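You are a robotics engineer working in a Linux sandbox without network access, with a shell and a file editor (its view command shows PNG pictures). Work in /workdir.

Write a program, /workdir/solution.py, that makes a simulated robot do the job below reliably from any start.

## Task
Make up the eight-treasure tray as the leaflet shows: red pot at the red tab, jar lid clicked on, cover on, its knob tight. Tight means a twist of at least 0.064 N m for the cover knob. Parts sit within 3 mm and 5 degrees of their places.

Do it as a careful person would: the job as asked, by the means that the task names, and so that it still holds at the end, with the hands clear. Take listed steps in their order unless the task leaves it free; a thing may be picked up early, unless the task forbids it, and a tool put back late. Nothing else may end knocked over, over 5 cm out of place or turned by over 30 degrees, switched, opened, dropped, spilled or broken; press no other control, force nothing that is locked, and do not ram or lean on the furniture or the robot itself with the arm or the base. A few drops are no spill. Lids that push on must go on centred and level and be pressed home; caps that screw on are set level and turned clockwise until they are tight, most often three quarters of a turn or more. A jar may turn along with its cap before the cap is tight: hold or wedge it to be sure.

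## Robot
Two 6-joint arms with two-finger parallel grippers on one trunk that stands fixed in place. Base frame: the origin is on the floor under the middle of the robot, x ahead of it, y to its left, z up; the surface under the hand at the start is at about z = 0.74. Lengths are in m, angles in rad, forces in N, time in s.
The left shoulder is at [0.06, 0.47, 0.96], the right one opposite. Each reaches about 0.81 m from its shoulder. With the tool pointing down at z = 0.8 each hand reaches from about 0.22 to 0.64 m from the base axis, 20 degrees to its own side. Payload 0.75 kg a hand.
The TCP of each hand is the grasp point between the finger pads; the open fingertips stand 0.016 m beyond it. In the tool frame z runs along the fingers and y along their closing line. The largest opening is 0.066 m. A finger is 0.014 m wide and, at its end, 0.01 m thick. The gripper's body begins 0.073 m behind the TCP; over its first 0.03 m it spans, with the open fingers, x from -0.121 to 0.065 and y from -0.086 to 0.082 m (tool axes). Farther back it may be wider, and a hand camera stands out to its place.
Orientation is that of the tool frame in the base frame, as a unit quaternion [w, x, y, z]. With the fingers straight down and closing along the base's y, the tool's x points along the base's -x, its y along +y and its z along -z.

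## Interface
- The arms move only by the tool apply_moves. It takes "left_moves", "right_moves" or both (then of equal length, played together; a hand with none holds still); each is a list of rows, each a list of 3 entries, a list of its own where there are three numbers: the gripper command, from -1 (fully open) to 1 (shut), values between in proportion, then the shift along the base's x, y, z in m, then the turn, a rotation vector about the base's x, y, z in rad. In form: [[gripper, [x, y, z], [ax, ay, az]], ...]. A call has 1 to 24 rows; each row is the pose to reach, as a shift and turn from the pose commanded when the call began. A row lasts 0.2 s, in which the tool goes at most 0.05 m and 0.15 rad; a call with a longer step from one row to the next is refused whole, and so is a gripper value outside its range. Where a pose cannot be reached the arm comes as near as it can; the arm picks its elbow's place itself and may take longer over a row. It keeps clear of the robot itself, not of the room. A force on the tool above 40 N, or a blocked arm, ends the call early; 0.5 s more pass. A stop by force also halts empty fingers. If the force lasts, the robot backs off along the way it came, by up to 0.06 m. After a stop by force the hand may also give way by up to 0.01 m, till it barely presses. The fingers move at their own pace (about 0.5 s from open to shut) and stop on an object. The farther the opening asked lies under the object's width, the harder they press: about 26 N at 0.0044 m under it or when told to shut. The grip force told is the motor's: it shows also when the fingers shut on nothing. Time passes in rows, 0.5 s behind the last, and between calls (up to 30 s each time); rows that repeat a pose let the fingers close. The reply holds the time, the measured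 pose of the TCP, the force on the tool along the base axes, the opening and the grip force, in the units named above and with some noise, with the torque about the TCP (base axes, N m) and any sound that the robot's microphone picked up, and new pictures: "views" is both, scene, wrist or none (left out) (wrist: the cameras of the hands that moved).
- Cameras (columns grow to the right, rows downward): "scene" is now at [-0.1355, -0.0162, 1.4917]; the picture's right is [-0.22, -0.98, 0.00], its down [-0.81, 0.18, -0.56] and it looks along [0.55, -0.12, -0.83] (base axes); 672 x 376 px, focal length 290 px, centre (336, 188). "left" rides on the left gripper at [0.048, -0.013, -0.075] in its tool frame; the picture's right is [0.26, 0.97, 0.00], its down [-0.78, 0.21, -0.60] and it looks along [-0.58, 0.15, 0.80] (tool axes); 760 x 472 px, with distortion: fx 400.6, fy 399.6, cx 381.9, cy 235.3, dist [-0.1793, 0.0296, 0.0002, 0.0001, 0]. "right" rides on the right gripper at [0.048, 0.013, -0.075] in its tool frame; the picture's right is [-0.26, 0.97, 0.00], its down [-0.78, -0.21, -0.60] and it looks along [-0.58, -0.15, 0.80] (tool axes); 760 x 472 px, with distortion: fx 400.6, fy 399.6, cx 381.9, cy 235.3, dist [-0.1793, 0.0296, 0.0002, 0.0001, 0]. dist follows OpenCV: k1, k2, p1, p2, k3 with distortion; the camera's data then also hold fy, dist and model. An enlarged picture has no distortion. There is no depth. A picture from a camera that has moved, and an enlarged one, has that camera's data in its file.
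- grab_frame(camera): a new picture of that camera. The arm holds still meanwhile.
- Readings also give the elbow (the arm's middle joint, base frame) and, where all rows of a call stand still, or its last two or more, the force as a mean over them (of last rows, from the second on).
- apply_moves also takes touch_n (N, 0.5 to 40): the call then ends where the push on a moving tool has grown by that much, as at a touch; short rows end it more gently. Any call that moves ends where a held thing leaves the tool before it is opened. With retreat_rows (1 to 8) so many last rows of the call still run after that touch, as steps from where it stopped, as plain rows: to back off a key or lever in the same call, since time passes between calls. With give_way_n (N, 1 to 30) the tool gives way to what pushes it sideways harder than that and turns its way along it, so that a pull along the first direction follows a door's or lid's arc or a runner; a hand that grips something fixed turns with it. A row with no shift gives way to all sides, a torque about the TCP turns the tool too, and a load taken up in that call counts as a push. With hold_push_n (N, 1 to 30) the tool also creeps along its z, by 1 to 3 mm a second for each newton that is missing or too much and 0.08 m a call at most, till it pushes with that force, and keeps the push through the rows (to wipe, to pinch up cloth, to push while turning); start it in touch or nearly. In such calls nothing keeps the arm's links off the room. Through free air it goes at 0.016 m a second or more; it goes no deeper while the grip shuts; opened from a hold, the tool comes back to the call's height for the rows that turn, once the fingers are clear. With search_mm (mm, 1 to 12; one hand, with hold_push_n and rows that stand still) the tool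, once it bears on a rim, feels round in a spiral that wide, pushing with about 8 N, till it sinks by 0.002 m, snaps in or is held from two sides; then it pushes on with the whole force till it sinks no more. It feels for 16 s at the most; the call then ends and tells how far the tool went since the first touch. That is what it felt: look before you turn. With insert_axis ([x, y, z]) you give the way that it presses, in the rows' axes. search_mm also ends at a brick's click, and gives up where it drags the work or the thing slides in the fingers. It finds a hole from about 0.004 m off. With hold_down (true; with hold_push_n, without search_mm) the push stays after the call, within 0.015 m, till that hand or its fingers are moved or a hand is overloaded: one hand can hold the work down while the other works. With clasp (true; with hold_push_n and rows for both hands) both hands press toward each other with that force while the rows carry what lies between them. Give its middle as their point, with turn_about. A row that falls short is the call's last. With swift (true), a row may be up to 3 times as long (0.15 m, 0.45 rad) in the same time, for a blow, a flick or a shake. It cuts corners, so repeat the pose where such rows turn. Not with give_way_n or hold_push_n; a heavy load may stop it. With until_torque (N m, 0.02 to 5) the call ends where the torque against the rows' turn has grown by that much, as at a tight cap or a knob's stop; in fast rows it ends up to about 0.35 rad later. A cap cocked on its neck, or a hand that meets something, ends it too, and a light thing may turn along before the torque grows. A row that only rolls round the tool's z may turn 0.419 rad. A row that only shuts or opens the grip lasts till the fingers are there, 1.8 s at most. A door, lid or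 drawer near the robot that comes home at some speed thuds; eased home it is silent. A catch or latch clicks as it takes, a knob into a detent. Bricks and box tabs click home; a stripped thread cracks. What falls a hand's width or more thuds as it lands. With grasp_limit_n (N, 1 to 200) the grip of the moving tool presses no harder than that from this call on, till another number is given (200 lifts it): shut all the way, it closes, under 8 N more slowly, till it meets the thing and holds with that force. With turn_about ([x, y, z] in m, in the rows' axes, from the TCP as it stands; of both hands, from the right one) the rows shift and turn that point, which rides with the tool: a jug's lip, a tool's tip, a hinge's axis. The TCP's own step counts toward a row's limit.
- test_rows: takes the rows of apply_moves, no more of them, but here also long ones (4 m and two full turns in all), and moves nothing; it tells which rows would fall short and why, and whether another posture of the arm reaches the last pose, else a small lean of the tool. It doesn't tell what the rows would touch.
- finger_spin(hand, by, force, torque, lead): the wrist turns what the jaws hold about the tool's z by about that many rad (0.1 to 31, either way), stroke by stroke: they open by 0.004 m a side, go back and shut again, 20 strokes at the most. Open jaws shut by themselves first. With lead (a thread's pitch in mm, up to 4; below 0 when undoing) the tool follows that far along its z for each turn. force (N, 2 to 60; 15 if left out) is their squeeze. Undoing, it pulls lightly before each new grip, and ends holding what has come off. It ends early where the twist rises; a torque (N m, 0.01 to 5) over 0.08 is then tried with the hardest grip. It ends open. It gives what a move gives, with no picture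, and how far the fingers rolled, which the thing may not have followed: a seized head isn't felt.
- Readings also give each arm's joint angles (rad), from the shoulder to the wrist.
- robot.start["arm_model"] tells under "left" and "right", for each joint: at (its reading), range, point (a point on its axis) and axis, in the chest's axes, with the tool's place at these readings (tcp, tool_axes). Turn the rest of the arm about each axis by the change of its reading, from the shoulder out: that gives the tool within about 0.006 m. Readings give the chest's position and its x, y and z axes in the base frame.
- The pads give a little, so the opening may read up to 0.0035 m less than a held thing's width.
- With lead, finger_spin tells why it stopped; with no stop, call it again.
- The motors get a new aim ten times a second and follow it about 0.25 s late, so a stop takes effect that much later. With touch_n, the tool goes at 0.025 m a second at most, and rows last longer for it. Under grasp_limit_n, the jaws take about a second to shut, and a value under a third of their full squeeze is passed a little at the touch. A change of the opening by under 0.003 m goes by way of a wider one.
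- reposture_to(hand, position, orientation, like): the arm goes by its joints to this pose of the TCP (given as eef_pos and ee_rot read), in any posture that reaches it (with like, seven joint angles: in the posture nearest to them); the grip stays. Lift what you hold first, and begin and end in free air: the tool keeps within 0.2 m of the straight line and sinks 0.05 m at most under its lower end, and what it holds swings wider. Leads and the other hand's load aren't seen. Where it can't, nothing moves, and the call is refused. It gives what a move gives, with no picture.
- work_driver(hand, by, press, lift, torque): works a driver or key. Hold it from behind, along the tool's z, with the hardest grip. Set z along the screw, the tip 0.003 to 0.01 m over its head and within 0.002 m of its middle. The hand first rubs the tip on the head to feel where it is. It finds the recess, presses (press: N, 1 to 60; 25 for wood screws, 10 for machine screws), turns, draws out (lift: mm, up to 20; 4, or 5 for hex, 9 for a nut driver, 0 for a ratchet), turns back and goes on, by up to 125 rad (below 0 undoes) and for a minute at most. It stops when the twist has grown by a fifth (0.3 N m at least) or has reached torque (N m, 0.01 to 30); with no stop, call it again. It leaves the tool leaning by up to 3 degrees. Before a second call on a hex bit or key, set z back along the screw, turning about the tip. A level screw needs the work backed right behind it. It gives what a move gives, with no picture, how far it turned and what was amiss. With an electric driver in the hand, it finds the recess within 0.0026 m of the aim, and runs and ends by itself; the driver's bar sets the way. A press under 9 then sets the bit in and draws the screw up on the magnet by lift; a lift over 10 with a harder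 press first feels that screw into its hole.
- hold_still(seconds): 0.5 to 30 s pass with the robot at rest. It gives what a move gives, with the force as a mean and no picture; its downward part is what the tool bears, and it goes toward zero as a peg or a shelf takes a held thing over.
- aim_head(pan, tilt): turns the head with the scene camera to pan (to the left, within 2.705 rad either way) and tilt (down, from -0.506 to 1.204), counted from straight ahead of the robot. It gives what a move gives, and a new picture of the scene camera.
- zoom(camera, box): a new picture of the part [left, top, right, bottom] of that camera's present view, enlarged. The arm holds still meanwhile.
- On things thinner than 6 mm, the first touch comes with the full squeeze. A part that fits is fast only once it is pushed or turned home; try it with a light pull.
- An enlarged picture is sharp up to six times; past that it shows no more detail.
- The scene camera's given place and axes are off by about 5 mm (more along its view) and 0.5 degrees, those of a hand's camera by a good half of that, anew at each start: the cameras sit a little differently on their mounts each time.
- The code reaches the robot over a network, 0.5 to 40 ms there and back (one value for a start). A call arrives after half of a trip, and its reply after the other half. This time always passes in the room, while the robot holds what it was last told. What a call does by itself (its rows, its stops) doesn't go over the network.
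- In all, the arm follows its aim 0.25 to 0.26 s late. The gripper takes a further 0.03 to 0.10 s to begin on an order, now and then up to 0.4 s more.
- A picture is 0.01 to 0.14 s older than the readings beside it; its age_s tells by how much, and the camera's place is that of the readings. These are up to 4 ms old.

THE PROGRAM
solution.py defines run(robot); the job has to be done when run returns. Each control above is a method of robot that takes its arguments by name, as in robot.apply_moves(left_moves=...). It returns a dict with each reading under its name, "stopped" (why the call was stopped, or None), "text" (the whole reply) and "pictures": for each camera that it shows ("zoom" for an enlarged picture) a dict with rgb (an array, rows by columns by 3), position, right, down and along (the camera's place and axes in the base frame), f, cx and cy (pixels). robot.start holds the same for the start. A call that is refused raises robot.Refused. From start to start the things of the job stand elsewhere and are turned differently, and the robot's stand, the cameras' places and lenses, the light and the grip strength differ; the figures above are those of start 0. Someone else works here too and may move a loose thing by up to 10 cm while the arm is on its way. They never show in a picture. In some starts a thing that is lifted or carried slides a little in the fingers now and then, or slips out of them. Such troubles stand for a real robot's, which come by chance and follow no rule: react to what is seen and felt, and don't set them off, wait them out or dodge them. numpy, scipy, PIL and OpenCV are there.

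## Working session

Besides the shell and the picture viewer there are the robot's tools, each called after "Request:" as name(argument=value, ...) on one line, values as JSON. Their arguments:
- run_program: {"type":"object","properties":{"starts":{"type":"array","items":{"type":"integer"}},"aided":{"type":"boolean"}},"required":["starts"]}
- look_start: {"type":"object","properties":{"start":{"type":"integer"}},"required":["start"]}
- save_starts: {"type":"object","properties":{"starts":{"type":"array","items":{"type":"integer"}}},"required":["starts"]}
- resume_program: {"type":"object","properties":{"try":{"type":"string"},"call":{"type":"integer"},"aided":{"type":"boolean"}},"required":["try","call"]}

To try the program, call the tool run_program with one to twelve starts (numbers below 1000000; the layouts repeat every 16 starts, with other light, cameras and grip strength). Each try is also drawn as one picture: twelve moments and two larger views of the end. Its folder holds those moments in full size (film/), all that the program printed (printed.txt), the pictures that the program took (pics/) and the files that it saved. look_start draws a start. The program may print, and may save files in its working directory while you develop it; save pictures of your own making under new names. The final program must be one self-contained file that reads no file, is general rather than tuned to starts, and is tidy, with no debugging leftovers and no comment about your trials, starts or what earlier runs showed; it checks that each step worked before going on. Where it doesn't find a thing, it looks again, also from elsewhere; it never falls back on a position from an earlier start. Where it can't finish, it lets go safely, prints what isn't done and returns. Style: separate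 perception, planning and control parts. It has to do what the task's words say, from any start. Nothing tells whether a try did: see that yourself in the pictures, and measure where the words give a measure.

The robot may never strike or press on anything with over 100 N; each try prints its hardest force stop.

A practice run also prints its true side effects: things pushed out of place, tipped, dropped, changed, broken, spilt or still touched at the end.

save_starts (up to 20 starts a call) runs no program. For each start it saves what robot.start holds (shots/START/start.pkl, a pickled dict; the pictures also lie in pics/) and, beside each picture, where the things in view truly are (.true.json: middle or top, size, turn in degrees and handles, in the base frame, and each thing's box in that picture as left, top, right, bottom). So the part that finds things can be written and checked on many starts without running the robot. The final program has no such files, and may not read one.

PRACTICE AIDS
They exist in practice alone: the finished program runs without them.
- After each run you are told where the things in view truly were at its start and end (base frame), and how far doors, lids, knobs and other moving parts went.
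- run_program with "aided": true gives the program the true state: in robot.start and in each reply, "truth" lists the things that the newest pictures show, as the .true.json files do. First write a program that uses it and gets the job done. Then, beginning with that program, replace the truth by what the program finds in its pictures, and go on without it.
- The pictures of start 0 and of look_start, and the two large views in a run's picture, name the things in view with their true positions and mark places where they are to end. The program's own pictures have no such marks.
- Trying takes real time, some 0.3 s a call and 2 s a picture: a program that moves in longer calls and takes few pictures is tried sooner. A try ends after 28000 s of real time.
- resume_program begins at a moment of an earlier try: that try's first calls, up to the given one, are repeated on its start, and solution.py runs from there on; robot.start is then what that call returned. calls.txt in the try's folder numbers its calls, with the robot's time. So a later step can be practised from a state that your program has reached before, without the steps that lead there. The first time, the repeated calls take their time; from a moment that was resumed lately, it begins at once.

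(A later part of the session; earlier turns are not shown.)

```bash
cd /workdir && ls && ls src dev runs && wc -l src/*.py && cat src/00_head.py src/05_chain.py src/10_shapes.py src/15_models.py
```

```text
__pycache__
dev
pics
runs
shots
solution.py
src
start0
tmp
dev:
base.py
base2.py
e2.py
e3.py
e4.py
ed.py
g1.py
g10.py
g11.py
g12.py
g13.py
g2.py
g3.py
g4.py
g5.py
g6.py
g7.py
g8.py
g9.py
geo.py
geo2.py
h1.py
h2.py
h3.py
hooks.py
k1.py
kin.py
lk.py
m1.py
mk.sh
mont.py
p1.py
p2.py
res.py
rp.py
s1.py
s2.py
t1.py
x1.py
x2.py
x3.py
x4.py
x5.py
x6.py
x7.py
x8.py

runs:
002_start0
003_start0
004_start0
005_start0
006_start1
007_start1
008_start0
008_start1
008_start2
008_start3
008_start4
008_start5
008_start6
008_start7
009_start10
009_start11
009_start12
009_start13
009_start14
009_start15
009_start8
009_start9
010_start0
011_start0
012_start0
013_start0
013_start11
013_start4
013_start9

src:
00_head.py
05_chain.py
10_shapes.py
15_models.py
20_vision.py
22_things.py
24_search.py
26_calibration.py
28_eyes.py
30_planner.py
40_arm.py
50_skills.py
60_job.py
  118 src/00_head.py
   67 src/05_chain.py
  104 src/10_shapes.py
   91 src/15_models.py
  336 src/20_vision.py
   98 src/22_things.py
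  102 src/24_search.py
   50 src/26_calibration.py
  146 src/28_eyes.py
  272 src/30_planner.py
  132 src/40_arm.py
  152 src/50_skills.py
   72 src/60_job.py
 1740 total
"""Makes up the eight-treasure tray: jar, lid, eight pots, cover and knob, in the leaflet's order.

Parts of this file: geometry, models of the things, perception, planning, control and the job itself.
Poses are 4 x 4 matrices in the base frame; lengths are in m and angles in rad.
"""
import functools
import itertools

import cv2
import numpy as np
from scipy.linalg import block_diag
from scipy.spatial import ConvexHull
from scipy.spatial.transform import Rotation

DEG = np.pi / 180
UP = np.array([0.0, 0.0, 1.0])
DOWN = np.diag([-1.0, 1.0, -1.0])
TABLE_Z = 0.74


class Trouble(Exception):
    """A step cannot be done."""


class Moved(Trouble):
    """Something has been found in a new place, so the plan no longer holds."""


# ======================================================================================================
# Geometry
# ======================================================================================================

def rot_x(angle):
    c, s = np.cos(angle), np.sin(angle)
    return np.array([[1, 0, 0], [0, c, -s], [0, s, c]])


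def rot_y(angle):
    c, s = np.cos(angle), np.sin(angle)
    return np.array([[c, 0, s], [0, 1, 0], [-s, 0, c]])


def rot_z(angle):
    c, s = np.cos(angle), np.sin(angle)
    return np.array([[c, -s, 0], [s, c, 0], [0, 0, 1]])


def rot_of(vector):
    return cv2.Rodrigues(np.asarray(vector, float))[0]


def vector_of(rotation):
    return Rotation.from_matrix(rotation).as_rotvec()


def pose_of(place=(0, 0, 0), rotation=None):
    pose = np.eye(4)
    pose[:3, 3] = place
    if rotation is not None:
        pose[:3, :3] = rotation
    return pose


def inverse(pose):
    return pose_of(-pose[:3, :3].T @ pose[:3, 3], pose[:3, :3].T)


def carry(pose, points):
    """Points of a pose's own frame, in the frame that the pose is given in."""
    return np.asarray(points) @ pose[:3, :3].T + pose[:3, 3]


def shifted(pose, shift):
    return pose_of(shift) @ pose


def raised(pose, height):
    return shifted(pose, height * UP)


def turned(pose, angle):
    """A pose turned about the upright through its own origin."""
    return pose_of(pose[:3, 3], rot_z(angle) @ pose[:3, :3])


def standing(place, yaw):
    return pose_of([place[0], place[1], TABLE_Z], rot_z(yaw))


def twisted(pose, twist, pivot):
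    """A pose after a shift (twist[:3]) and a turn about a pivot (twist[3:]), both along the base axes."""
    turn = rot_of(twist[3:])
    return pose_of(pivot + twist[:3] + turn @ (pose[:3, 3] - pivot), turn @ pose[:3, :3])


def twist_between(start, end):
    return np.r_[end[:3, 3] - start[:3, 3], vector_of(end[:3, :3] @ start[:3, :3].T)]


def yaw_of(pose):
    return np.arctan2(pose[1, 0] - pose[0, 1], pose[0, 0] + pose[1, 1])


def tilt_of(pose):
    return np.arccos(np.clip(pose[2, 2], -1, 1))


def wrapped(angle, period=2 * np.pi):
    return (angle + period / 2) % period - period / 2


def unit(vectors):
    return vectors / np.maximum(np.linalg.norm(vectors, axis=-1, keepdims=True), 1e-12)


def length(vector):
    return float(np.linalg.norm(vector))


# ======================================================================================================
# Kinematics
# ======================================================================================================

class Chain:
    """One arm's links. Joints: waist, shoulder, elbow, forearm roll, wrist pitch and wrist roll."""

    UPPER_ARM, ELBOW_SET, FOREARM, HAND = np.hypot(0.3, 0.06), np.arctan2(0.06, 0.3), 0.3, 0.1997
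    LONGEST_SPAN = 0.6
    TOOL_AXES = np.array([[0.0, 0, 1], [0, 1, 0], [-1, 0, 0]])
    LOW = np.array([-3.05, -1.81, 0.035, -3.05, 0.0, -3.05])
    HIGH = np.array([3.05, 1.22, 3.10, 3.05, 2.19, 3.05])
    MARGINS = np.array([0.1, 0.03, 0.5, 0.2, 0.35, 0.15])

    def __init__(self, side, start):
        self.shoulder = np.add(start["chest position"], start["arm_model"][side]["point"][1])
        self.senses = np.array([1, 1, 1, 1, 1, 1] if side == "right" else [-1, 1, 1, -1, 1, -1])

    def from_reading(self, angles):
        return self.senses * np.delete(angles, 2)

    def as_reading(self, joints):
        return np.insert(self.senses * joints, 2, 0.0)

    def links(self, joints):
        """A point on each joint's axis, the axes, and the tool's pose."""
        waist = rot_z(joints[0])
        upper = waist @ rot_y(joints[1] + self.ELBOW_SET)
        forearm = waist @ rot_y(joints[1] + joints[2] - np.pi / 2) @ rot_x(joints[3])
        hand = forearm @ rot_y(joints[4]) @ rot_x(joints[5])
        elbow = self.shoulder + self.UPPER_ARM * upper[:, 2]
        wrist = elbow + self.FOREARM * forearm[:, 0]
        return (np.array([self.shoulder, self.shoulder, elbow, wrist, wrist, wrist]),
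                np.array([UP, waist[:, 1], waist[:, 1], forearm[:, 0], forearm[:, 1], hand[:, 0]]),
                pose_of(wrist + self.HAND * hand[:, 0], hand @ self.TOOL_AXES))

    def pose(self, joints):
        return self.links(joints)[2]

    def jacobian(self, joints):
        points, axes, pose = self.links(joints)
        return np.vstack([np.cross(axes, pose[:3, 3] - points).T, axes.T])

    def solve(self, poses):
        """The joints for one tool pose or an array of them; beyond the arm's reach the elbow comes out overstretched."""
        wrist = poses[..., :3, 3] - self.HAND * poses[..., :3, 2] - self.shoulder
        beyond = np.maximum(np.linalg.norm(wrist, axis=-1) - self.LONGEST_SPAN, 0)
        span = np.clip(np.linalg.norm(wrist, axis=-1), 0.05, self.LONGEST_SPAN)
        waist = np.arctan2(wrist[..., 1], wrist[..., 0])
        rise = np.arcsin(unit(wrist)[..., 2])
        corner = [np.arccos(np.clip((a * a + span * span - b * b) / (2 * a * span), -1, 1))
                  for a, b in ((self.UPPER_ARM, self.FOREARM), (self.FOREARM, self.UPPER_ARM))]
        shoulder, pitch = np.pi / 2 - rise - corner[0] - self.ELBOW_SET, corner[1] - rise
        cw, sw, cp, sp = np.cos(waist), np.sin(waist), np.cos(pitch), np.sin(pitch)
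        forearm = np.stack([cw * cp, sw * cp, -sp, -sw, cw, 0 * cw, cw * sp, sw * sp, cp], axis=-1)
        hand = forearm.reshape(*waist.shape, 3, 3) @ poses[..., :3, :3] @ self.TOOL_AXES.T
        elbow = pitch - shoulder + np.pi / 2 - 15 * beyond
        return np.stack([waist, shoulder, elbow, np.arctan2(hand[..., 1, 0], -hand[..., 2, 0]),
                         np.arccos(np.clip(hand[..., 0, 0], -1, 1)), np.arctan2(hand[..., 0, 1], hand[..., 0, 2])], axis=-1)

    def within_reach(self, joints):
        return np.clip(joints, self.LOW + [0, 0, 0.43, 0, 0.2, 0], self.HIGH)

    def leeway(self, joints):
        """How far the joints are from their ends, a stretched elbow and a straight wrist; below 0 they are too near."""
        return (np.minimum(joints - self.LOW, self.HIGH - joints) - self.MARGINS).min(axis=-1)

# ======================================================================================================
# Models: convex solids, with the edges by which they show in a picture
# ======================================================================================================

def along_edge(start, end, spacing):
    count = max(1, int(length(end - start) / spacing))
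    return start + np.outer((np.arange(count) + 0.5) / count, end - start)


class Solid:
    """A convex body. With a paint, its outline is looked for; without one it only hides what is behind it."""

    def __init__(self, corners, paint=None, shows=None, spacing=0.0025):
        hull = ConvexHull(corners)
        self.corners, self.paint = hull.points[hull.vertices], paint
        self.planes = hull.equations[np.unique(hull.equations.round(6) + 0.0, axis=0, return_index=True)[1]]
        self.centre = (self.corners.min(axis=0) + self.corners.max(axis=0)) / 2
        self.radius = np.linalg.norm(self.corners - self.centre, axis=1).max()
        rows = []
        for face, neighbours in enumerate(hull.neighbors if paint else []):
            for other in neighbours[neighbours > face]:
                normals = hull.equations[[face, other], :3]
                start, end = hull.points[np.intersect1d(hull.simplices[face], hull.simplices[other])]
                if normals[0] @ normals[1] < 0.99999 and (shows is None or shows(start, end)):
                    rows += [[point, unit(end - start), *normals] for point in along_edge(start, end, spacing)]
        self.edges = np.array(rows).reshape(-1, 4, 3)

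    def outline(self, eye):
        """Point, direction and inward direction of the edges that bound the solid as seen from an eye."""
        facing = np.einsum("nkj,nj->nk", self.edges[:, 2:], eye - self.edges[:, 0])
        edges = self.edges[facing[:, 0] * facing[:, 1] < 0]
        return np.stack([edges[:, 0], edges[:, 1], -unit(edges[:, 2] + edges[:, 3])], axis=1)

    def cuts(self, starts, ends, margin=0.0):
        """Which of the straight lines from starts to ends pass through the solid, grown by a margin."""
        ends = np.broadcast_to(ends, starts.shape)
        run = ends - starts
        share = np.clip(np.einsum("nj,nj->n", self.centre - starts, run) / np.einsum("nj,nj->n", run, run), 0, 1)
        near = np.linalg.norm(starts + share[:, None] * run - self.centre, axis=1) < self.radius + abs(margin)
        if near.any():
            height = starts[near] @ self.planes[:, :3].T + self.planes[:, 3] - margin
            slope = run[near] @ self.planes[:, :3].T
            slope[np.abs(slope) < 1e-12] = 1e-12
            crossing = -height / slope
            enter = np.where(slope < 0, crossing, 0).max(axis=1)
            leave = np.where(slope > 0, crossing, 1).min(axis=1)
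            near[near] = np.maximum(enter, 0) < np.minimum(leave, 1)
        return near


class Border:
    """The border of a level face that is lighter than what lies next to it.

    The corners run counterclockwise round the face as seen from above. With `fold`, the face ends at a wall that
    goes down, and the border counts only where that wall is in sight.
    """

    def __init__(self, corners, paint, fold=False, closed=True, spacing=0.0025):
        corners = np.asarray(corners, float)
        pairs = zip(corners, np.roll(corners, -1, axis=0) if closed else corners[1:])
        self.edges = np.array([[point, unit(end - start), np.cross(UP, unit(end - start))]
                               for start, end in pairs for point in along_edge(start, end, spacing)])
        self.paint, self.fold = paint, fold

    def outline(self, eye):
        sight = unit(eye - self.edges[:, 0])
        shown = sight[:, 2] > 0.12
        if self.fold:
            shown &= np.einsum("nj,nj->n", sight, self.edges[:, 2]) < -0.15
        return self.edges[shown]


class Shape:
    """`glass` holds the solids that are in the way of the hand and not of the eye."""

    def __init__(self, solids, borders=(), glass=()):
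        self.solids, self.borders, self.glass = list(solids), list(borders), list(glass)
        self.hull = Solid(np.vstack([solid.corners for solid in self.solids]))


def ring(radius, z, count=40):
    angles = np.arange(count) * 2 * np.pi / count
    return np.stack([radius * np.cos(angles), radius * np.sin(angles), np.full(count, z)], axis=1)


def octagon(apothem, z):
    return ring(apothem / np.cos(np.pi / 8), z, 8) @ rot_z(np.pi / 8).T


def turned_body(profile, count=40):
    return np.vstack([ring(radius, z, count) for radius, z in profile])


def box(xs, ys, zs):
    return np.array(list(itertools.product(xs, ys, zs)), float)


def octagon_walls(section, paint, shown_above=-1.0):
    """The eight sides of an octagonal ring with a convex section of (apothem, z) corners."""
    side = np.array([[a, sign * a * np.tan(np.pi / 8), z] for a, z in section for sign in (-1, 1)])
    return [Solid(side @ rot_z(k * np.pi / 4).T, paint, lambda a, b: length(a - b) > 0.02 and a[2] > shown_above, 0.004)
            for k in range(8)]


# Each thing's origin lies on the table under its middle. A pot's x points to its narrow end, the tray's to its tab.

POT_ORDER = ("red", "teal", "orange", "purple", "yellow", "blue", "pink", "green")  # counterclockwise from the tab
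TRAY_FLOOR, TRAY_LEDGE, TRAY_RIDGE, TRAY_LIP = 0.006, 0.020, 0.0198, 0.029
TRAY_TAB = box((0.121, 0.131), (-0.012, 0.012), (0.008,))
POT_RADIUS = 0.0703
JAR_TOP, LID_HEIGHT, LID_SEAT = 0.046, 0.0116, 0.040
COVER_SEAT, COVER_DISC, COVER_STUD = 0.0215, 0.044, 0.053
KNOB_PERCH = 0.007  # over the disc, before the thread has taken it


def pot_shape(paint):
    def wedge(half_length, half_width):
        narrow = half_width - 2 * half_length * np.tan(np.pi / 8)
        return np.array([[half_length, -narrow, 0.032], [half_length, narrow, 0.032],
                         [-half_length, half_width, 0.032], [-half_length, -half_width, 0.032]])

    top, window = wedge(0.037, 0.04185), wedge(0.031, 0.03287)
    fin = np.vstack([box((-0.0195, 0.0045), (-0.006, 0.006), (0.032, 0.0487)),
                     box((-0.0187, 0.0037), (-0.0052, 0.0052), (0.0495,))])
    sills = [Border(window[a] + np.outer(span, window[b] - window[a]), paint, closed=False)
             for a, b, span in ((2, 1, (0.05, 0.85)), (0, 3, (0.15, 0.95)), (3, 2, (0.05, 0.38)), (3, 2, (0.62, 0.95)))]
    return Shape([Solid(np.vstack([top, top * [1, 1, 0]]), paint), Solid(fin, paint)], [Border(top, paint, fold=True), *sills])


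def tray_shape():
    def ridge(middle):
        return [(middle - 0.0015, TRAY_FLOOR), (middle - 0.0015, TRAY_RIDGE - 0.003), (middle, TRAY_RIDGE),
                (middle + 0.0015, TRAY_RIDGE - 0.003), (middle + 0.0015, TRAY_FLOOR)]

    lip = [(0.1126, TRAY_LEDGE), (0.1126, 0.0266), (0.1114, 0.0286), (0.1088, 0.0286), (0.1085, 0.0283), (0.1085, TRAY_LEDGE)]
    divider = np.array([[x, y, z] for x in (0.0357, 0.1164) for y, z in ridge(0)])
    return Shape([Solid(np.vstack([octagon(0.1175, 0), octagon(0.1175, 0.004)]), "black", lambda a, b: a[2] + b[2] < 0.001, 0.004),
                  *octagon_walls([(a, z) for a in (0.1085, 0.1175) for z in (0.004, TRAY_LEDGE)], "black", TRAY_LEDGE - 0.001),
                  *octagon_walls(lip, "gold", TRAY_LEDGE + 0.001), *octagon_walls(ridge(0.0305), "gold", TRAY_FLOOR + 0.001),
                  *[Solid(divider @ rot_z((k + 0.5) * np.pi / 4).T, "gold",
                          lambda a, b: length(a - b) > 0.03 and a[2] > TRAY_FLOOR + 0.002, 0.004) for k in range(8)]])


def cover_shape():
    metal = [Solid(turned_body([(0.0154, COVER_DISC - 0.002), (0.0154, COVER_DISC)], 32), "gold"),
             Solid(turned_body([(0.002, COVER_DISC), (0.002, COVER_STUD)], 16), "gold", None, 0.001)]
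    return Shape([*octagon_walls([(a, z) for a in (0.1125, 0.1164) for z in (0.0421, 0.0427)], "trim"),
                  *octagon_walls([(a, z) for a in (0.1161, 0.1166) for z in (0, 0.0038)], "trim"), *metal],
                 glass=[Solid(np.vstack([octagon(0.1166, 0), octagon(0.1166, 0.0427)]))])


def jar_shape():
    return Shape([Solid(turned_body([(0.026, 0), (0.028, 0.002), (0.028, 0.0375), (0.027, 0.0385)]), "white"),
                  Solid(turned_body([(0.0238, 0.0385), (0.0238, JAR_TOP)]), "white")],
                 [Border(ring(0.0238, JAR_TOP), "white"), Border(ring(0.0215, JAR_TOP)[::-1], "white")])


def lid_shape():
    return Shape([Solid(turned_body([(0.0283, 0), (0.0283, 0.0096), (0.0277, 0.011), (0.0263, LID_HEIGHT)]), "gold")])


def knob_shape():
    return Shape([Solid(turned_body([(0.0142, 0.0103), (0.0147, 0.0108), (0.0147, 0.025), (0.0142, 0.0255)], 24), "red", None, 0.0015),
                  Solid(turned_body([(0.0106, 0), (0.0106, 0.0103)], 24), "gold", None, 0.0015)])


# The gripper, in the tool frame. A finger's sections are its spans along x and y, at a z.

WIDEST_GAP = 0.066
PAD = np.array([0.0033, 0.0, 0.0127])
FINGER_SECTIONS = (((-0.0017, 0.0083), (0.0, 0.0017), 0.0167), ((-0.0152, 0.016), (0.0037, 0.0185), -0.022),
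                   ((-0.019, 0.0215), (0.004, 0.026), -0.04), ((-0.021, 0.028), (0.005, 0.029), -0.051),
                   ((-0.02, 0.025), (0.007, 0.03), -0.068))
HAND_BLOCKS = (((-0.024, 0.024), (-0.086, 0.086), (-0.098, -0.073)), ((0.03, 0.065), (-0.027, 0.027), (-0.095, -0.073)),
               ((-0.121, -0.03), (-0.025, 0.025), (-0.125, -0.085)), ((-0.03, 0.03), (-0.035, 0.035), (-0.22, -0.11)))


@functools.lru_cache(None)
def finger_shape(gap):
    """Both fingers at an opening; only their ends are looked for in pictures."""
    sections = [box(xs, ys, (z,)) + [0, gap / 2, 0] for xs, ys, z in FINGER_SECTIONS]
    return Shape(Solid(np.vstack(sections[k:k + 2]) * [1, side, 1], None if k else "black", lambda a, b: max(a[2], b[2]) > 0, 0.001)
                 for k in range(len(sections) - 1) for side in (1, -1))


@functools.lru_cache(None)
def hand_points(gap):
    """Points spread over the fingers, at an opening, and over the body of the hand."""
    sections = [box(xs, ys, (z,)) + [0, gap / 2, 0] for xs, ys, z in FINGER_SECTIONS]
    finger = np.vstack([np.linspace(a, b, 1 + int(abs(a - b)[0, 2] / 0.012), endpoint=False).reshape(-1, 3)
                        for a, b in zip(sections, sections[1:])])
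    blocks = [box(*(np.linspace(low, high, 2 + int((high - low) / step)) for (low, high), step in zip(block, (0.025, 0.025, 0.06))))
              for block in HAND_BLOCKS]
    return np.vstack([finger, finger * [1, -1, 1], *blocks])
```

```bash
cd /workdir && cat src/20_vision.py src/22_things.py
```

```text
# ======================================================================================================
# Perception: pictures, edges and the fit of models to them
# ======================================================================================================

# paint: hue and its tolerance (degrees), least saturation, most saturation
PAINTS = {
    "red": (1, 12, 0.2, 2), "teal": (176, 16, 0.2, 2), "orange": (23, 9, 0.25, 2), "purple": (277, 18, 0.2, 2),
    "yellow": (48, 9, 0.25, 2), "blue": (224, 16, 0.2, 2), "pink": (336, 14, 0.16, 0.7), "green": (125, 24, 0.2, 2),
    "gold": (43, 13, 0.3, 2), "trim": (40, 18, 0.25, 2),
}


def ramp(values, low, high):
    return np.clip((values - low) / (high - low), 0, 1)


def white_of(rgb):
    """The colour of the light, from the picture's light and nearly grey parts."""
    pixels = rgb[::3, ::3].reshape(-1, 3).astype(np.float32) + 1
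    pixels = pixels[pixels.max(axis=1) < 250]
    white = np.ones(3, np.float32)
    for spread in (0.4, 0.2, 0.1):
        balanced = pixels / white
        level = balanced.mean(axis=1)
        grey = np.ptp(balanced, axis=1) < spread * level
        if grey.sum() < 200:
            break
        grey &= level >= 0.7 * np.percentile(level[grey], 90)
        white = np.median(pixels[grey], axis=0)
    return np.maximum(white, 30)


class Body:
    """Something whose pose is sought. `doubt` is the covariance of the pose (3 shifts and 3 turns along the base axes,
    about the pivot), or None if it is known. A body with a `carrier` moves along with that other body."""

    def __init__(self, pose, shape=None, doubt=None, pivot=None):
        self.pose, self.shape, self.doubt, self.pivot = pose, shape, doubt, pivot
        self.carrier = self.covariance = None


class View:
    """A picture with its lens; `camera` is the Body of the camera that took it."""

    def __init__(self, picture, camera, white=None):
        self.camera = camera
        self.focal = np.array([picture["f"], picture.get("fy", picture["f"])])
        self.centre = np.array([picture["cx"], picture["cy"]]) - 0.5
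        self.dist = picture.get("dist")
        self.white = white_of(picture["rgb"]) if white is None else white
        self.image = cv2.GaussianBlur(picture["rgb"].astype(np.float32) / self.white.astype(np.float32), (0, 0), 0.7)
        self.size = np.array(self.image.shape[1::-1])
        self.hsv = cv2.cvtColor(self.image, cv2.COLOR_RGB2HSV)
        self.blind = np.zeros(self.image.shape[:2], np.uint8)
        self.maps = {}

    @property
    def eye(self):
        return self.camera.pose[:3, 3]

    def project(self, points):
        """Pixels of points; those that the lens cannot show come out far outside the picture."""
        local = (np.asarray(points) - self.eye) @ self.camera.pose[:3, :3]
        plane = local[..., :2] / np.maximum(local[..., 2:], 1e-4)
        if self.dist is not None:
            k1, k2, p1, p2, k3 = self.dist
            x, y = plane[..., 0], plane[..., 1]
            r2 = np.minimum(x * x + y * y, 2.5)
            gain = 1 + r2 * (k1 + r2 * (k2 + r2 * k3))
            plane = np.stack([x * gain + 2 * p1 * x * y + p2 * (r2 + 2 * x * x),
                              y * gain + 2 * p2 * x * y + p1 * (r2 + 2 * y * y)], axis=-1)
        return plane * self.focal + self.centre

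    def ray(self, pixel):
        plane = (np.asarray(pixel, float) - self.centre) / self.focal
        if self.dist is not None:
            plane = cv2.undistortPoints(plane.reshape(1, 1, 2), np.eye(3), np.asarray(self.dist, float)).ravel()
        return self.camera.pose[:3, :3] @ unit(np.r_[plane, 1.0])

    def on_level(self, pixel, z):
        ray = self.ray(pixel)
        return self.eye + ray * (z - self.eye[2]) / min(ray[2], -1e-3)

    def holds(self, pixels, margin=0.0):
        """Which pixels lie in the picture and are not blanked out."""
        columns, rows = np.moveaxis(np.clip(pixels.round(), 0, self.size - 1).astype(int), -1, 0)
        return np.all((pixels >= margin) & (pixels <= self.size - 1 - margin), axis=-1) & (self.blind[rows, columns] == 0)

    def may_show(self, body):
        pixels = self.project(carry(body.pose, body.shape.hull.corners))
        return np.all(pixels.max(axis=0) > 0) and np.all(pixels.min(axis=0) < self.size)

    def silhouette(self, pose, solids, margin):
        """A mask of what convex solids cover in the picture, grown by a margin in pixels."""
        mask = np.zeros_like(self.blind)
        for solid in solids:
            points = carry(pose, solid.corners)
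            points = points[(points - self.eye) @ self.camera.pose[:3, 2] > 0.005]
            if len(points) >= 3:
                outline = cv2.convexHull(np.clip(self.project(points), -2e4, 2e4).round().astype(np.int32))
                cv2.fillConvexPoly(mask, outline, 1)
                cv2.polylines(mask, [outline], True, 1, 2 * margin + 1)
        return mask

    def paint_map(self, paint):
        """How well each pixel matches a paint, from 0 to 1."""
        if paint not in self.maps:
            hue, saturation, value = cv2.split(self.hsv)
            if paint == "black":
                match = ramp(value, 0.62, 0.42) * ramp(saturation * value, 0.2, 0.1)
            elif paint == "white":
                match = ramp(value, 0.45, 0.7) * ramp(saturation, 0.32, 0.18)
            else:
                middle, tolerance, low, high = PAINTS[paint]
                match = (ramp(np.abs(wrapped(hue - middle, 360)), 1.5 * tolerance, 0.75 * tolerance)
                         * ramp(saturation, low - 0.1, low + 0.1) * ramp(saturation, high + 0.08, high - 0.08)
                         * ramp(value, 0.14, 0.3))
            if paint == "trim":
                blue = self.image[..., 2]
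                match = np.maximum(match, ramp(blue / (cv2.morphologyEx(blue, cv2.MORPH_CLOSE, np.ones((11, 11))) + 0.01), 0.88, 0.72))
            self.maps[paint] = match.astype(np.float32)
        return self.maps[paint]


def sampled(image, pixels):
    pixels = pixels.astype(np.float32)
    return cv2.remap(image, pixels[..., 0], pixels[..., 1], cv2.INTER_LINEAR, borderMode=cv2.BORDER_REPLICATE)


class Sighting:
    """The edges of one body that should show in one view, and the places where the picture has such edges."""

    def __init__(self, view, body, others):
        self.view, self.body = view, body
        eye = carry(inverse(body.pose), view.eye)
        parts = [part for part in body.shape.solids + body.shape.borders if part.paint]
        outlines = [part.outline(eye) for part in parts]
        edges = np.concatenate(outlines)
        paints = np.concatenate([[part.paint] * len(outline) for part, outline in zip(parts, outlines)])
        lighter = np.concatenate([np.full(len(outline), isinstance(part, Border))
                                  for part, outline in zip(parts, outlines)])
        shown = view.holds(view.project(carry(body.pose, edges[:, 0])), 4)
        shown &= np.abs(np.einsum("nj,nj->n", edges[:, 1], unit(eye - edges[:, 0]))) < 0.97
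        self.edges, self.paints, self.lighter = edges[shown], paints[shown], lighter[shown]
        if len(self.edges):
            shown = ~self.hidden(eye, others)
            self.edges, self.paints, self.lighter = self.edges[shown], self.paints[shown], self.lighter[shown]
        self.pixels, self.normals = self.in_picture()
        self.offsets = self.strengths = None

    def hidden(self, eye, others):
        """Which edges are hidden, or have the same paint of the same body behind them."""
        points = self.edges[:, 0]
        sight = unit(points - eye)
        across = unit(np.cross(self.edges[:, 1], sight))
        beside = points - 0.0008 * across * np.sign(np.einsum("nj,nj->n", across, self.edges[:, 2]))[:, None]
        hidden = np.zeros(len(points), bool)
        for solid in self.body.shape.solids:
            hidden |= solid.cuts(points, eye, -0.0002)
            alike = (self.paints == solid.paint) & ~self.lighter
            if alike.any():
                hidden[alike] |= solid.cuts(beside[alike] + 0.3 * sight[alike], eye, -0.0001)
        for other in others:
            if other is not self.body:
                into = inverse(other.pose) @ self.body.pose
                starts, end = carry(into, points - 0.002 * sight), carry(into, eye)
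                if other.shape.hull.cuts(starts, end, 0.0005).any():
                    for solid in other.shape.solids:
                        hidden |= solid.cuts(starts, end, 0.0005)
        return hidden

    def in_picture(self):
        """The edges' pixels and their outward normals in the picture."""
        point, direction, inward = self.edges.transpose(1, 0, 2)
        pixels, ahead, inside = self.view.project(
            carry(self.body.pose, np.stack([point, point + 1e-4 * direction, point + 1e-4 * inward])))
        normals = unit((ahead - pixels)[:, ::-1] * [1, -1])
        return pixels, normals * np.where(np.einsum("nj,nj->n", normals, inside - pixels) > 0, -1, 1)[:, None]

    def contrast(self, shifts, reach):
        """For each shift of the whole outline in the picture: how much better its inside matches than its outside."""
        total = np.zeros(len(shifts))
        for paint in set(self.paints):
            chosen = np.flatnonzero(self.paints == paint)
            chosen, count = chosen[::1 + len(chosen) // 200], len(chosen)
            pixels, step = self.pixels[chosen] + shifts[:, None], reach * self.normals[chosen]
            match, value = self.view.paint_map(paint), self.view.hsv[..., 2]
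            inside, outside = sampled(match, pixels - step), sampled(match, pixels + step)
            lighter = inside * np.clip(4 * (sampled(value, pixels - step) - sampled(value, pixels + step)), -1, 1)
            total += count * np.where(self.lighter[chosen], 0.6 * lighter, inside - outside).mean(axis=1)
        return total

    def search(self, reach):
        """Finds, across each edge and within a reach in pixels, the three best matching steps in the picture."""
        steps = np.arange(-reach - 2.5, reach + 2.75, 0.5)
        line = self.pixels[:, None] + steps[None, :, None] * self.normals[:, None]
        sideways = self.normals[:, None, ::-1] * [1, -1]
        colours = sum(sampled(self.view.image, line + k * sideways) for k in (-1.2, 0, 1.2)) / 3
        match = np.zeros(line.shape[:2], np.float32)
        for paint in set(self.paints):
            match[self.paints == paint] = sampled(self.view.paint_map(paint), line[self.paints == paint])
        change = colours[:, 2:-6] - colours[:, 6:-2]
        slope = np.linalg.norm(colours[:, 3:-5] - colours[:, 5:-3], axis=2)
        inside, outside = np.maximum(match[:, :-8], match[:, 1:-7]), match[:, 8:]
        size = np.linalg.norm(change, axis=2)
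        quality = inside * np.where(self.lighter[:, None], ramp(change.max(axis=2), 0.015, 0.08)
                                    * (change.max(axis=2) > -change.min(axis=2)),
                                    ramp(size, 0.03, 0.16) * (1 - 0.8 * ramp(outside, 0.4, 0.9)))
        left, middle, right = slope[:, :-2], slope[:, 1:-1], slope[:, 2:]
        quality = quality[:, 1:-1] * ((middle >= left) & (middle > right))
        quality *= ramp(middle / ((middle * (quality > 0.3)).max(axis=1, keepdims=True) + 1e-9), 0.15, 0.5)
        places = steps[5:-5] + 0.25 * np.clip((left - right) / np.minimum(left - 2 * middle + right, -1e-9), -1, 1)
        best = np.argsort(-quality, axis=1)[:, :3]
        self.offsets, self.strengths = np.take_along_axis(places, best, 1), np.take_along_axis(quality, best, 1)

    def misses(self, scale):
        """Each edge's distance in pixels to the step that suits it best, and the weight which that step gets."""
        points = carry(self.body.pose, self.edges[:, 0])
        moved = np.einsum("nj,nj->n", self.view.project(points) - self.pixels, self.normals)
        misses = self.offsets - moved[:, None]
        weights = self.strengths / (1 + (misses / scale) ** 2) ** 2
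        best = weights.argmax(axis=1)[:, None]
        return np.take_along_axis(misses, best, 1)[:, 0], np.take_along_axis(weights, best, 1)[:, 0]

    def gradients(self):
        """The edges' points, and how their pixels move along the normals when the points move."""
        points = carry(self.body.pose, self.edges[:, 0])
        moved = self.view.project(points + 1e-5 * np.eye(3)[:, None]) - self.view.project(points)
        return points, np.einsum("knj,nj->nk", moved, self.normals) / 1e-5

    def found(self):
        """How many of the edges have a step right where they should be."""
        misses, weights = self.misses(2.0)
        return int(np.sum((np.abs(misses) < 1.3) & (weights > 0.15)))


class Fit:
    """Moves bodies and cameras, as far as their doubt allows, until the bodies' edges lie on the pictures' edges."""

    PIXEL_NOISE, FEWEST_EDGES = 1.5, 20

    def __init__(self, views, sought, others=(), ignored=(), fixed_cameras=False):
        self.views, self.sought, self.ignored = list(views), list(sought), ignored
        self.others = self.sought + [body for body in others if body not in self.sought]
        cameras = [] if fixed_cameras else {id(view.camera): view.camera for view in self.views}.values()
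        self.free = [body for body in (*cameras, *self.sought) if body.doubt is not None]
        self.origins = [body.pose for body in self.free]
        self.pivots = [self.pivot_of(body) for body in self.free]
        self.twists = np.zeros((len(self.free), 6))
        self.sightings = []

    @staticmethod
    def pivot_of(body):
        return body.pose[:3, 3] if body.pivot is None else body.pivot

    def sight(self):
        self.sightings = [Sighting(view, body, self.others) for view in self.views for body in self.sought
                          if body not in self.ignored and view.may_show(body)]
        self.sightings = [sighting for sighting in self.sightings if len(sighting.edges) >= 4]

    def solve(self, equations):
        """One Gauss-Newton step on (sighting, misses, weights) triples."""
        size = 6 * len(self.free)
        if not size:
            return
        normal = block_diag(*[np.linalg.inv(body.doubt) for body in self.free])
        pull = -normal @ self.twists.ravel()
        for sighting, misses, weights in equations:
            points, gradients = sighting.gradients()
            jacobian = np.zeros((len(points), size))
            for body, sign in ((sighting.body, 1), (sighting.body.carrier, 1), (sighting.view.camera, -1)):
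                if body in self.free:
                    k = self.free.index(body)
                    arms = points - self.pivots[k] - self.twists[k, :3]
                    jacobian[:, 6 * k:6 * k + 6] += sign * np.hstack([gradients, np.cross(arms, gradients)])
            weighted = jacobian.T * weights / self.PIXEL_NOISE ** 2
            normal += weighted @ jacobian
            pull += weighted @ misses
        covariance = np.linalg.inv(normal)
        self.start_from(self.twists + (covariance @ pull).reshape(-1, 6))
        for k, body in enumerate(self.free):
            body.covariance = covariance[6 * k:6 * k + 6, 6 * k:6 * k + 6]

    def start_from(self, twists):
        """Moves each free body by a twist from where it was at first."""
        self.twists = twists
        for k, body in enumerate(self.free):
            body.pose = twisted(self.origins[k], twists[k], self.pivots[k])
            if body.carrier in self.free:
                j = self.free.index(body.carrier)
                body.pose = twisted(body.pose, twists[j], self.pivots[j])
        return self

    def slide(self, groups, reach):
        """Coarse start: for each (view, bodies) group, finds the shift in the picture, of up to `reach` pixels, that
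        suits the bodies' outlines best, and moves what is free by that much."""
        self.sight()
        equations = []
        for view, bodies in groups:
            sightings = [s for s in self.sightings if s.view is view and s.body in bodies]
            count = sum(len(sighting.edges) for sighting in sightings)
            if count < self.FEWEST_EDGES:
                continue
            best = np.zeros(2)
            for span, step in ((reach, max(2.0, reach / 16)), (4.0, 1.0)):
                shifts = best + np.mgrid[-span:span + 0.1:step, -span:span + 0.1:step].reshape(2, -1).T
                scores = sum(sighting.contrast(shifts, 1.5 + step / 2) for sighting in sightings)
                best = shifts[np.argmax(scores * (1 - 0.25 * np.linalg.norm(shifts, axis=1) / reach))]
            if scores.max() > 0.08 * count:
                equations += [(s, s.normals @ best, np.full(len(s.edges), 0.2)) for s in sightings]
        if equations:
            self.solve(equations)
        return self

    def refine(self, reaches=(9, 5, 3)):
        for reach in reaches:
            self.sight()
            for sighting in self.sightings:
                sighting.search(reach)
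            for scale in (0.9, 0.6, 0.45, 0.35):
                self.solve([(s, *s.misses(scale * reach)) for s in self.sightings])
        return self

    def undo(self):
        for body, origin in zip(self.free, self.origins):
            body.pose = origin

    def expected(self, *bodies):
        """How many of the bodies' edges should show."""
        return sum(len(sighting.edges) for sighting in self.sightings if sighting.body in bodies)

    def support(self, *bodies):
        """How many of the bodies' edges were found, and which share of those that should show."""
        found = sum(sighting.found() for sighting in self.sightings if sighting.body in bodies)
        return found, found / max(1, self.expected(*bodies))

# ======================================================================================================
# The things of the job
# ======================================================================================================

def level_doubt(shift, turn):
    return np.diag([shift, shift, 1e-5, 1e-5, 1e-5, turn]) ** 2


def free_doubt(shift, turn):
    return np.diag([shift] * 3 + [turn] * 3) ** 2


def doubt_along(shift):
    return np.outer(np.r_[shift, 0, 0, 0], np.r_[shift, 0, 0, 0])


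RESTING, SOUGHT = level_doubt(0.001, 1 * DEG), level_doubt(0.008, 6 * DEG)
SEATED, UNSETTLED = level_doubt(0.0003, 0.3 * DEG), level_doubt(0.002, 2 * DEG)


def held_doubt(tool):
    """Between the fingers a thing slides and swivels more easily than it gives way along their closing line."""
    axes = block_diag(tool[:3, :3], tool[:3, :3])
    return axes @ np.diag([0.003, 0.001, 0.003, 0.5 * DEG, 1.5 * DEG, 0.7 * DEG]) ** 2 @ axes.T


class Handle:
    """Where a thing is gripped: above `place`, whose z is the lowest that the fingertips may come, with the fingers
    closing across one of the `widths`, which are spread evenly round the thing, starting along its y. The open fingers
    leave `play` on either side."""

    def __init__(self, place, widths, play):
        self.place, self.widths, self.play = np.array(place, float), widths, play
        self.widest_gap = min(WIDEST_GAP, max(widths) + 2 * play)


class Thing(Body):
    """`period` is the turn after which it looks the same (0: round), and `blot` the paint, width and height of the
    patch of colour by which it is first found. `depth` is how far it sinks into or over something at its place."""

    def __init__(self, name, shape, period, blot, handle, depth=0.0):
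        super().__init__(None, shape, RESTING)
        self.name, self.period, self.blot, self.handle, self.depth = name, period, blot, handle, depth
        self.height, self.placed = shape.hull.corners[:, 2].max(), False

    def corners(self):
        return carry(self.pose, self.shape.hull.corners)

    def base_points(self):
        """Points spread over its underside, in its own frame."""
        outline = cv2.convexHull(self.shape.hull.corners[:, :2].astype(np.float32))[:, 0]
        rim = np.vstack([np.linspace(a, b, 1 + int(length(b - a) / 0.02), endpoint=False)
                         for a, b in zip(outline, np.roll(outline, -1, axis=0))])
        return np.vstack([np.c_[share * rim, np.zeros(len(rim))] for share in (1, 0.6)] + [np.zeros(3)])


class Kit:
    """The things of the job, and their places in the tray as the leaflet shows them."""

    def __init__(self):
        self.tray = Thing("tray", tray_shape(), np.pi / 4, ("black", 0.22, 0.015), Handle((0, 0.1125, 0.014), [0.009] * 2, 0.008))
        self.pots = [Thing(f"{paint} pot", pot_shape(paint), 2 * np.pi, (paint, 0.07, 0.022),
                           Handle((-0.0075, 0, 0.036), [0.012, 0.024] * 2, 0.008), TRAY_LIP - TRAY_FLOOR) for paint in POT_ORDER]
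        self.jar = Thing("seed jar", jar_shape(), 0, ("red", 0.034, 0.040), Handle((0, 0, 0.022), [0.056] * 24, 0.006),
                         TRAY_RIDGE - TRAY_FLOOR)
        self.lid = Thing("jar lid", lid_shape(), 0, ("gold", 0.056, 0.008), Handle((0, 0, 0.0015), [0.057] * 24, 0.006),
                         JAR_TOP - LID_SEAT)
        self.cover = Thing("cover", cover_shape(), np.pi / 4, ("gold", 0.028, COVER_DISC),
                           Handle((0, 0, COVER_DISC + 0.0005), [0.004] * 24, 0.008), 0.018)
        self.knob = Thing("cover knob", knob_shape(), 0, ("red", 0.03, 0.02), Handle((0, 0, 0.011), [0.029] * 24, 0.007),
                          COVER_STUD - COVER_DISC - KNOB_PERCH)
        self.things = [self.tray, *self.pots, self.cover, self.jar, self.lid, self.knob]
        self.sequence = [self.jar, self.lid, *self.pots, self.cover, self.knob]

    def found(self):
        return [thing for thing in self.things if thing.pose is not None]

    def mirroring(self):
        """What mirrors its neighbours in the tray too much to be told from them."""
        return [thing for thing in (self.jar, self.lid) if thing.placed]

    def put(self, thing, pose):
        """Takes note of a thing's new pose; what is in the tray goes along with it."""
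        if thing is self.tray and pose is not None and thing.pose is not None:
            for content in self.sequence:
                if content.placed:
                    content.pose = pose @ inverse(thing.pose) @ content.pose
        thing.pose = pose

    def place_of(self, thing):
        if thing in self.pots:
            compartment = turned(self.tray.pose, self.pots.index(thing) * np.pi / 4)
            return compartment @ pose_of([POT_RADIUS, 0, TRAY_FLOOR], rot_z(np.pi))
        base, height = {self.jar: (self.tray, TRAY_FLOOR), self.lid: (self.jar, LID_SEAT),
                        self.cover: (self.tray, COVER_SEAT), self.knob: (self.cover, COVER_DISC + KNOB_PERCH)}[thing]
        under = base.pose if base is self.tray or base.placed else self.place_of(base)
        return pose_of(carry(under, height * UP), self.tray.pose[:3, :3])
```

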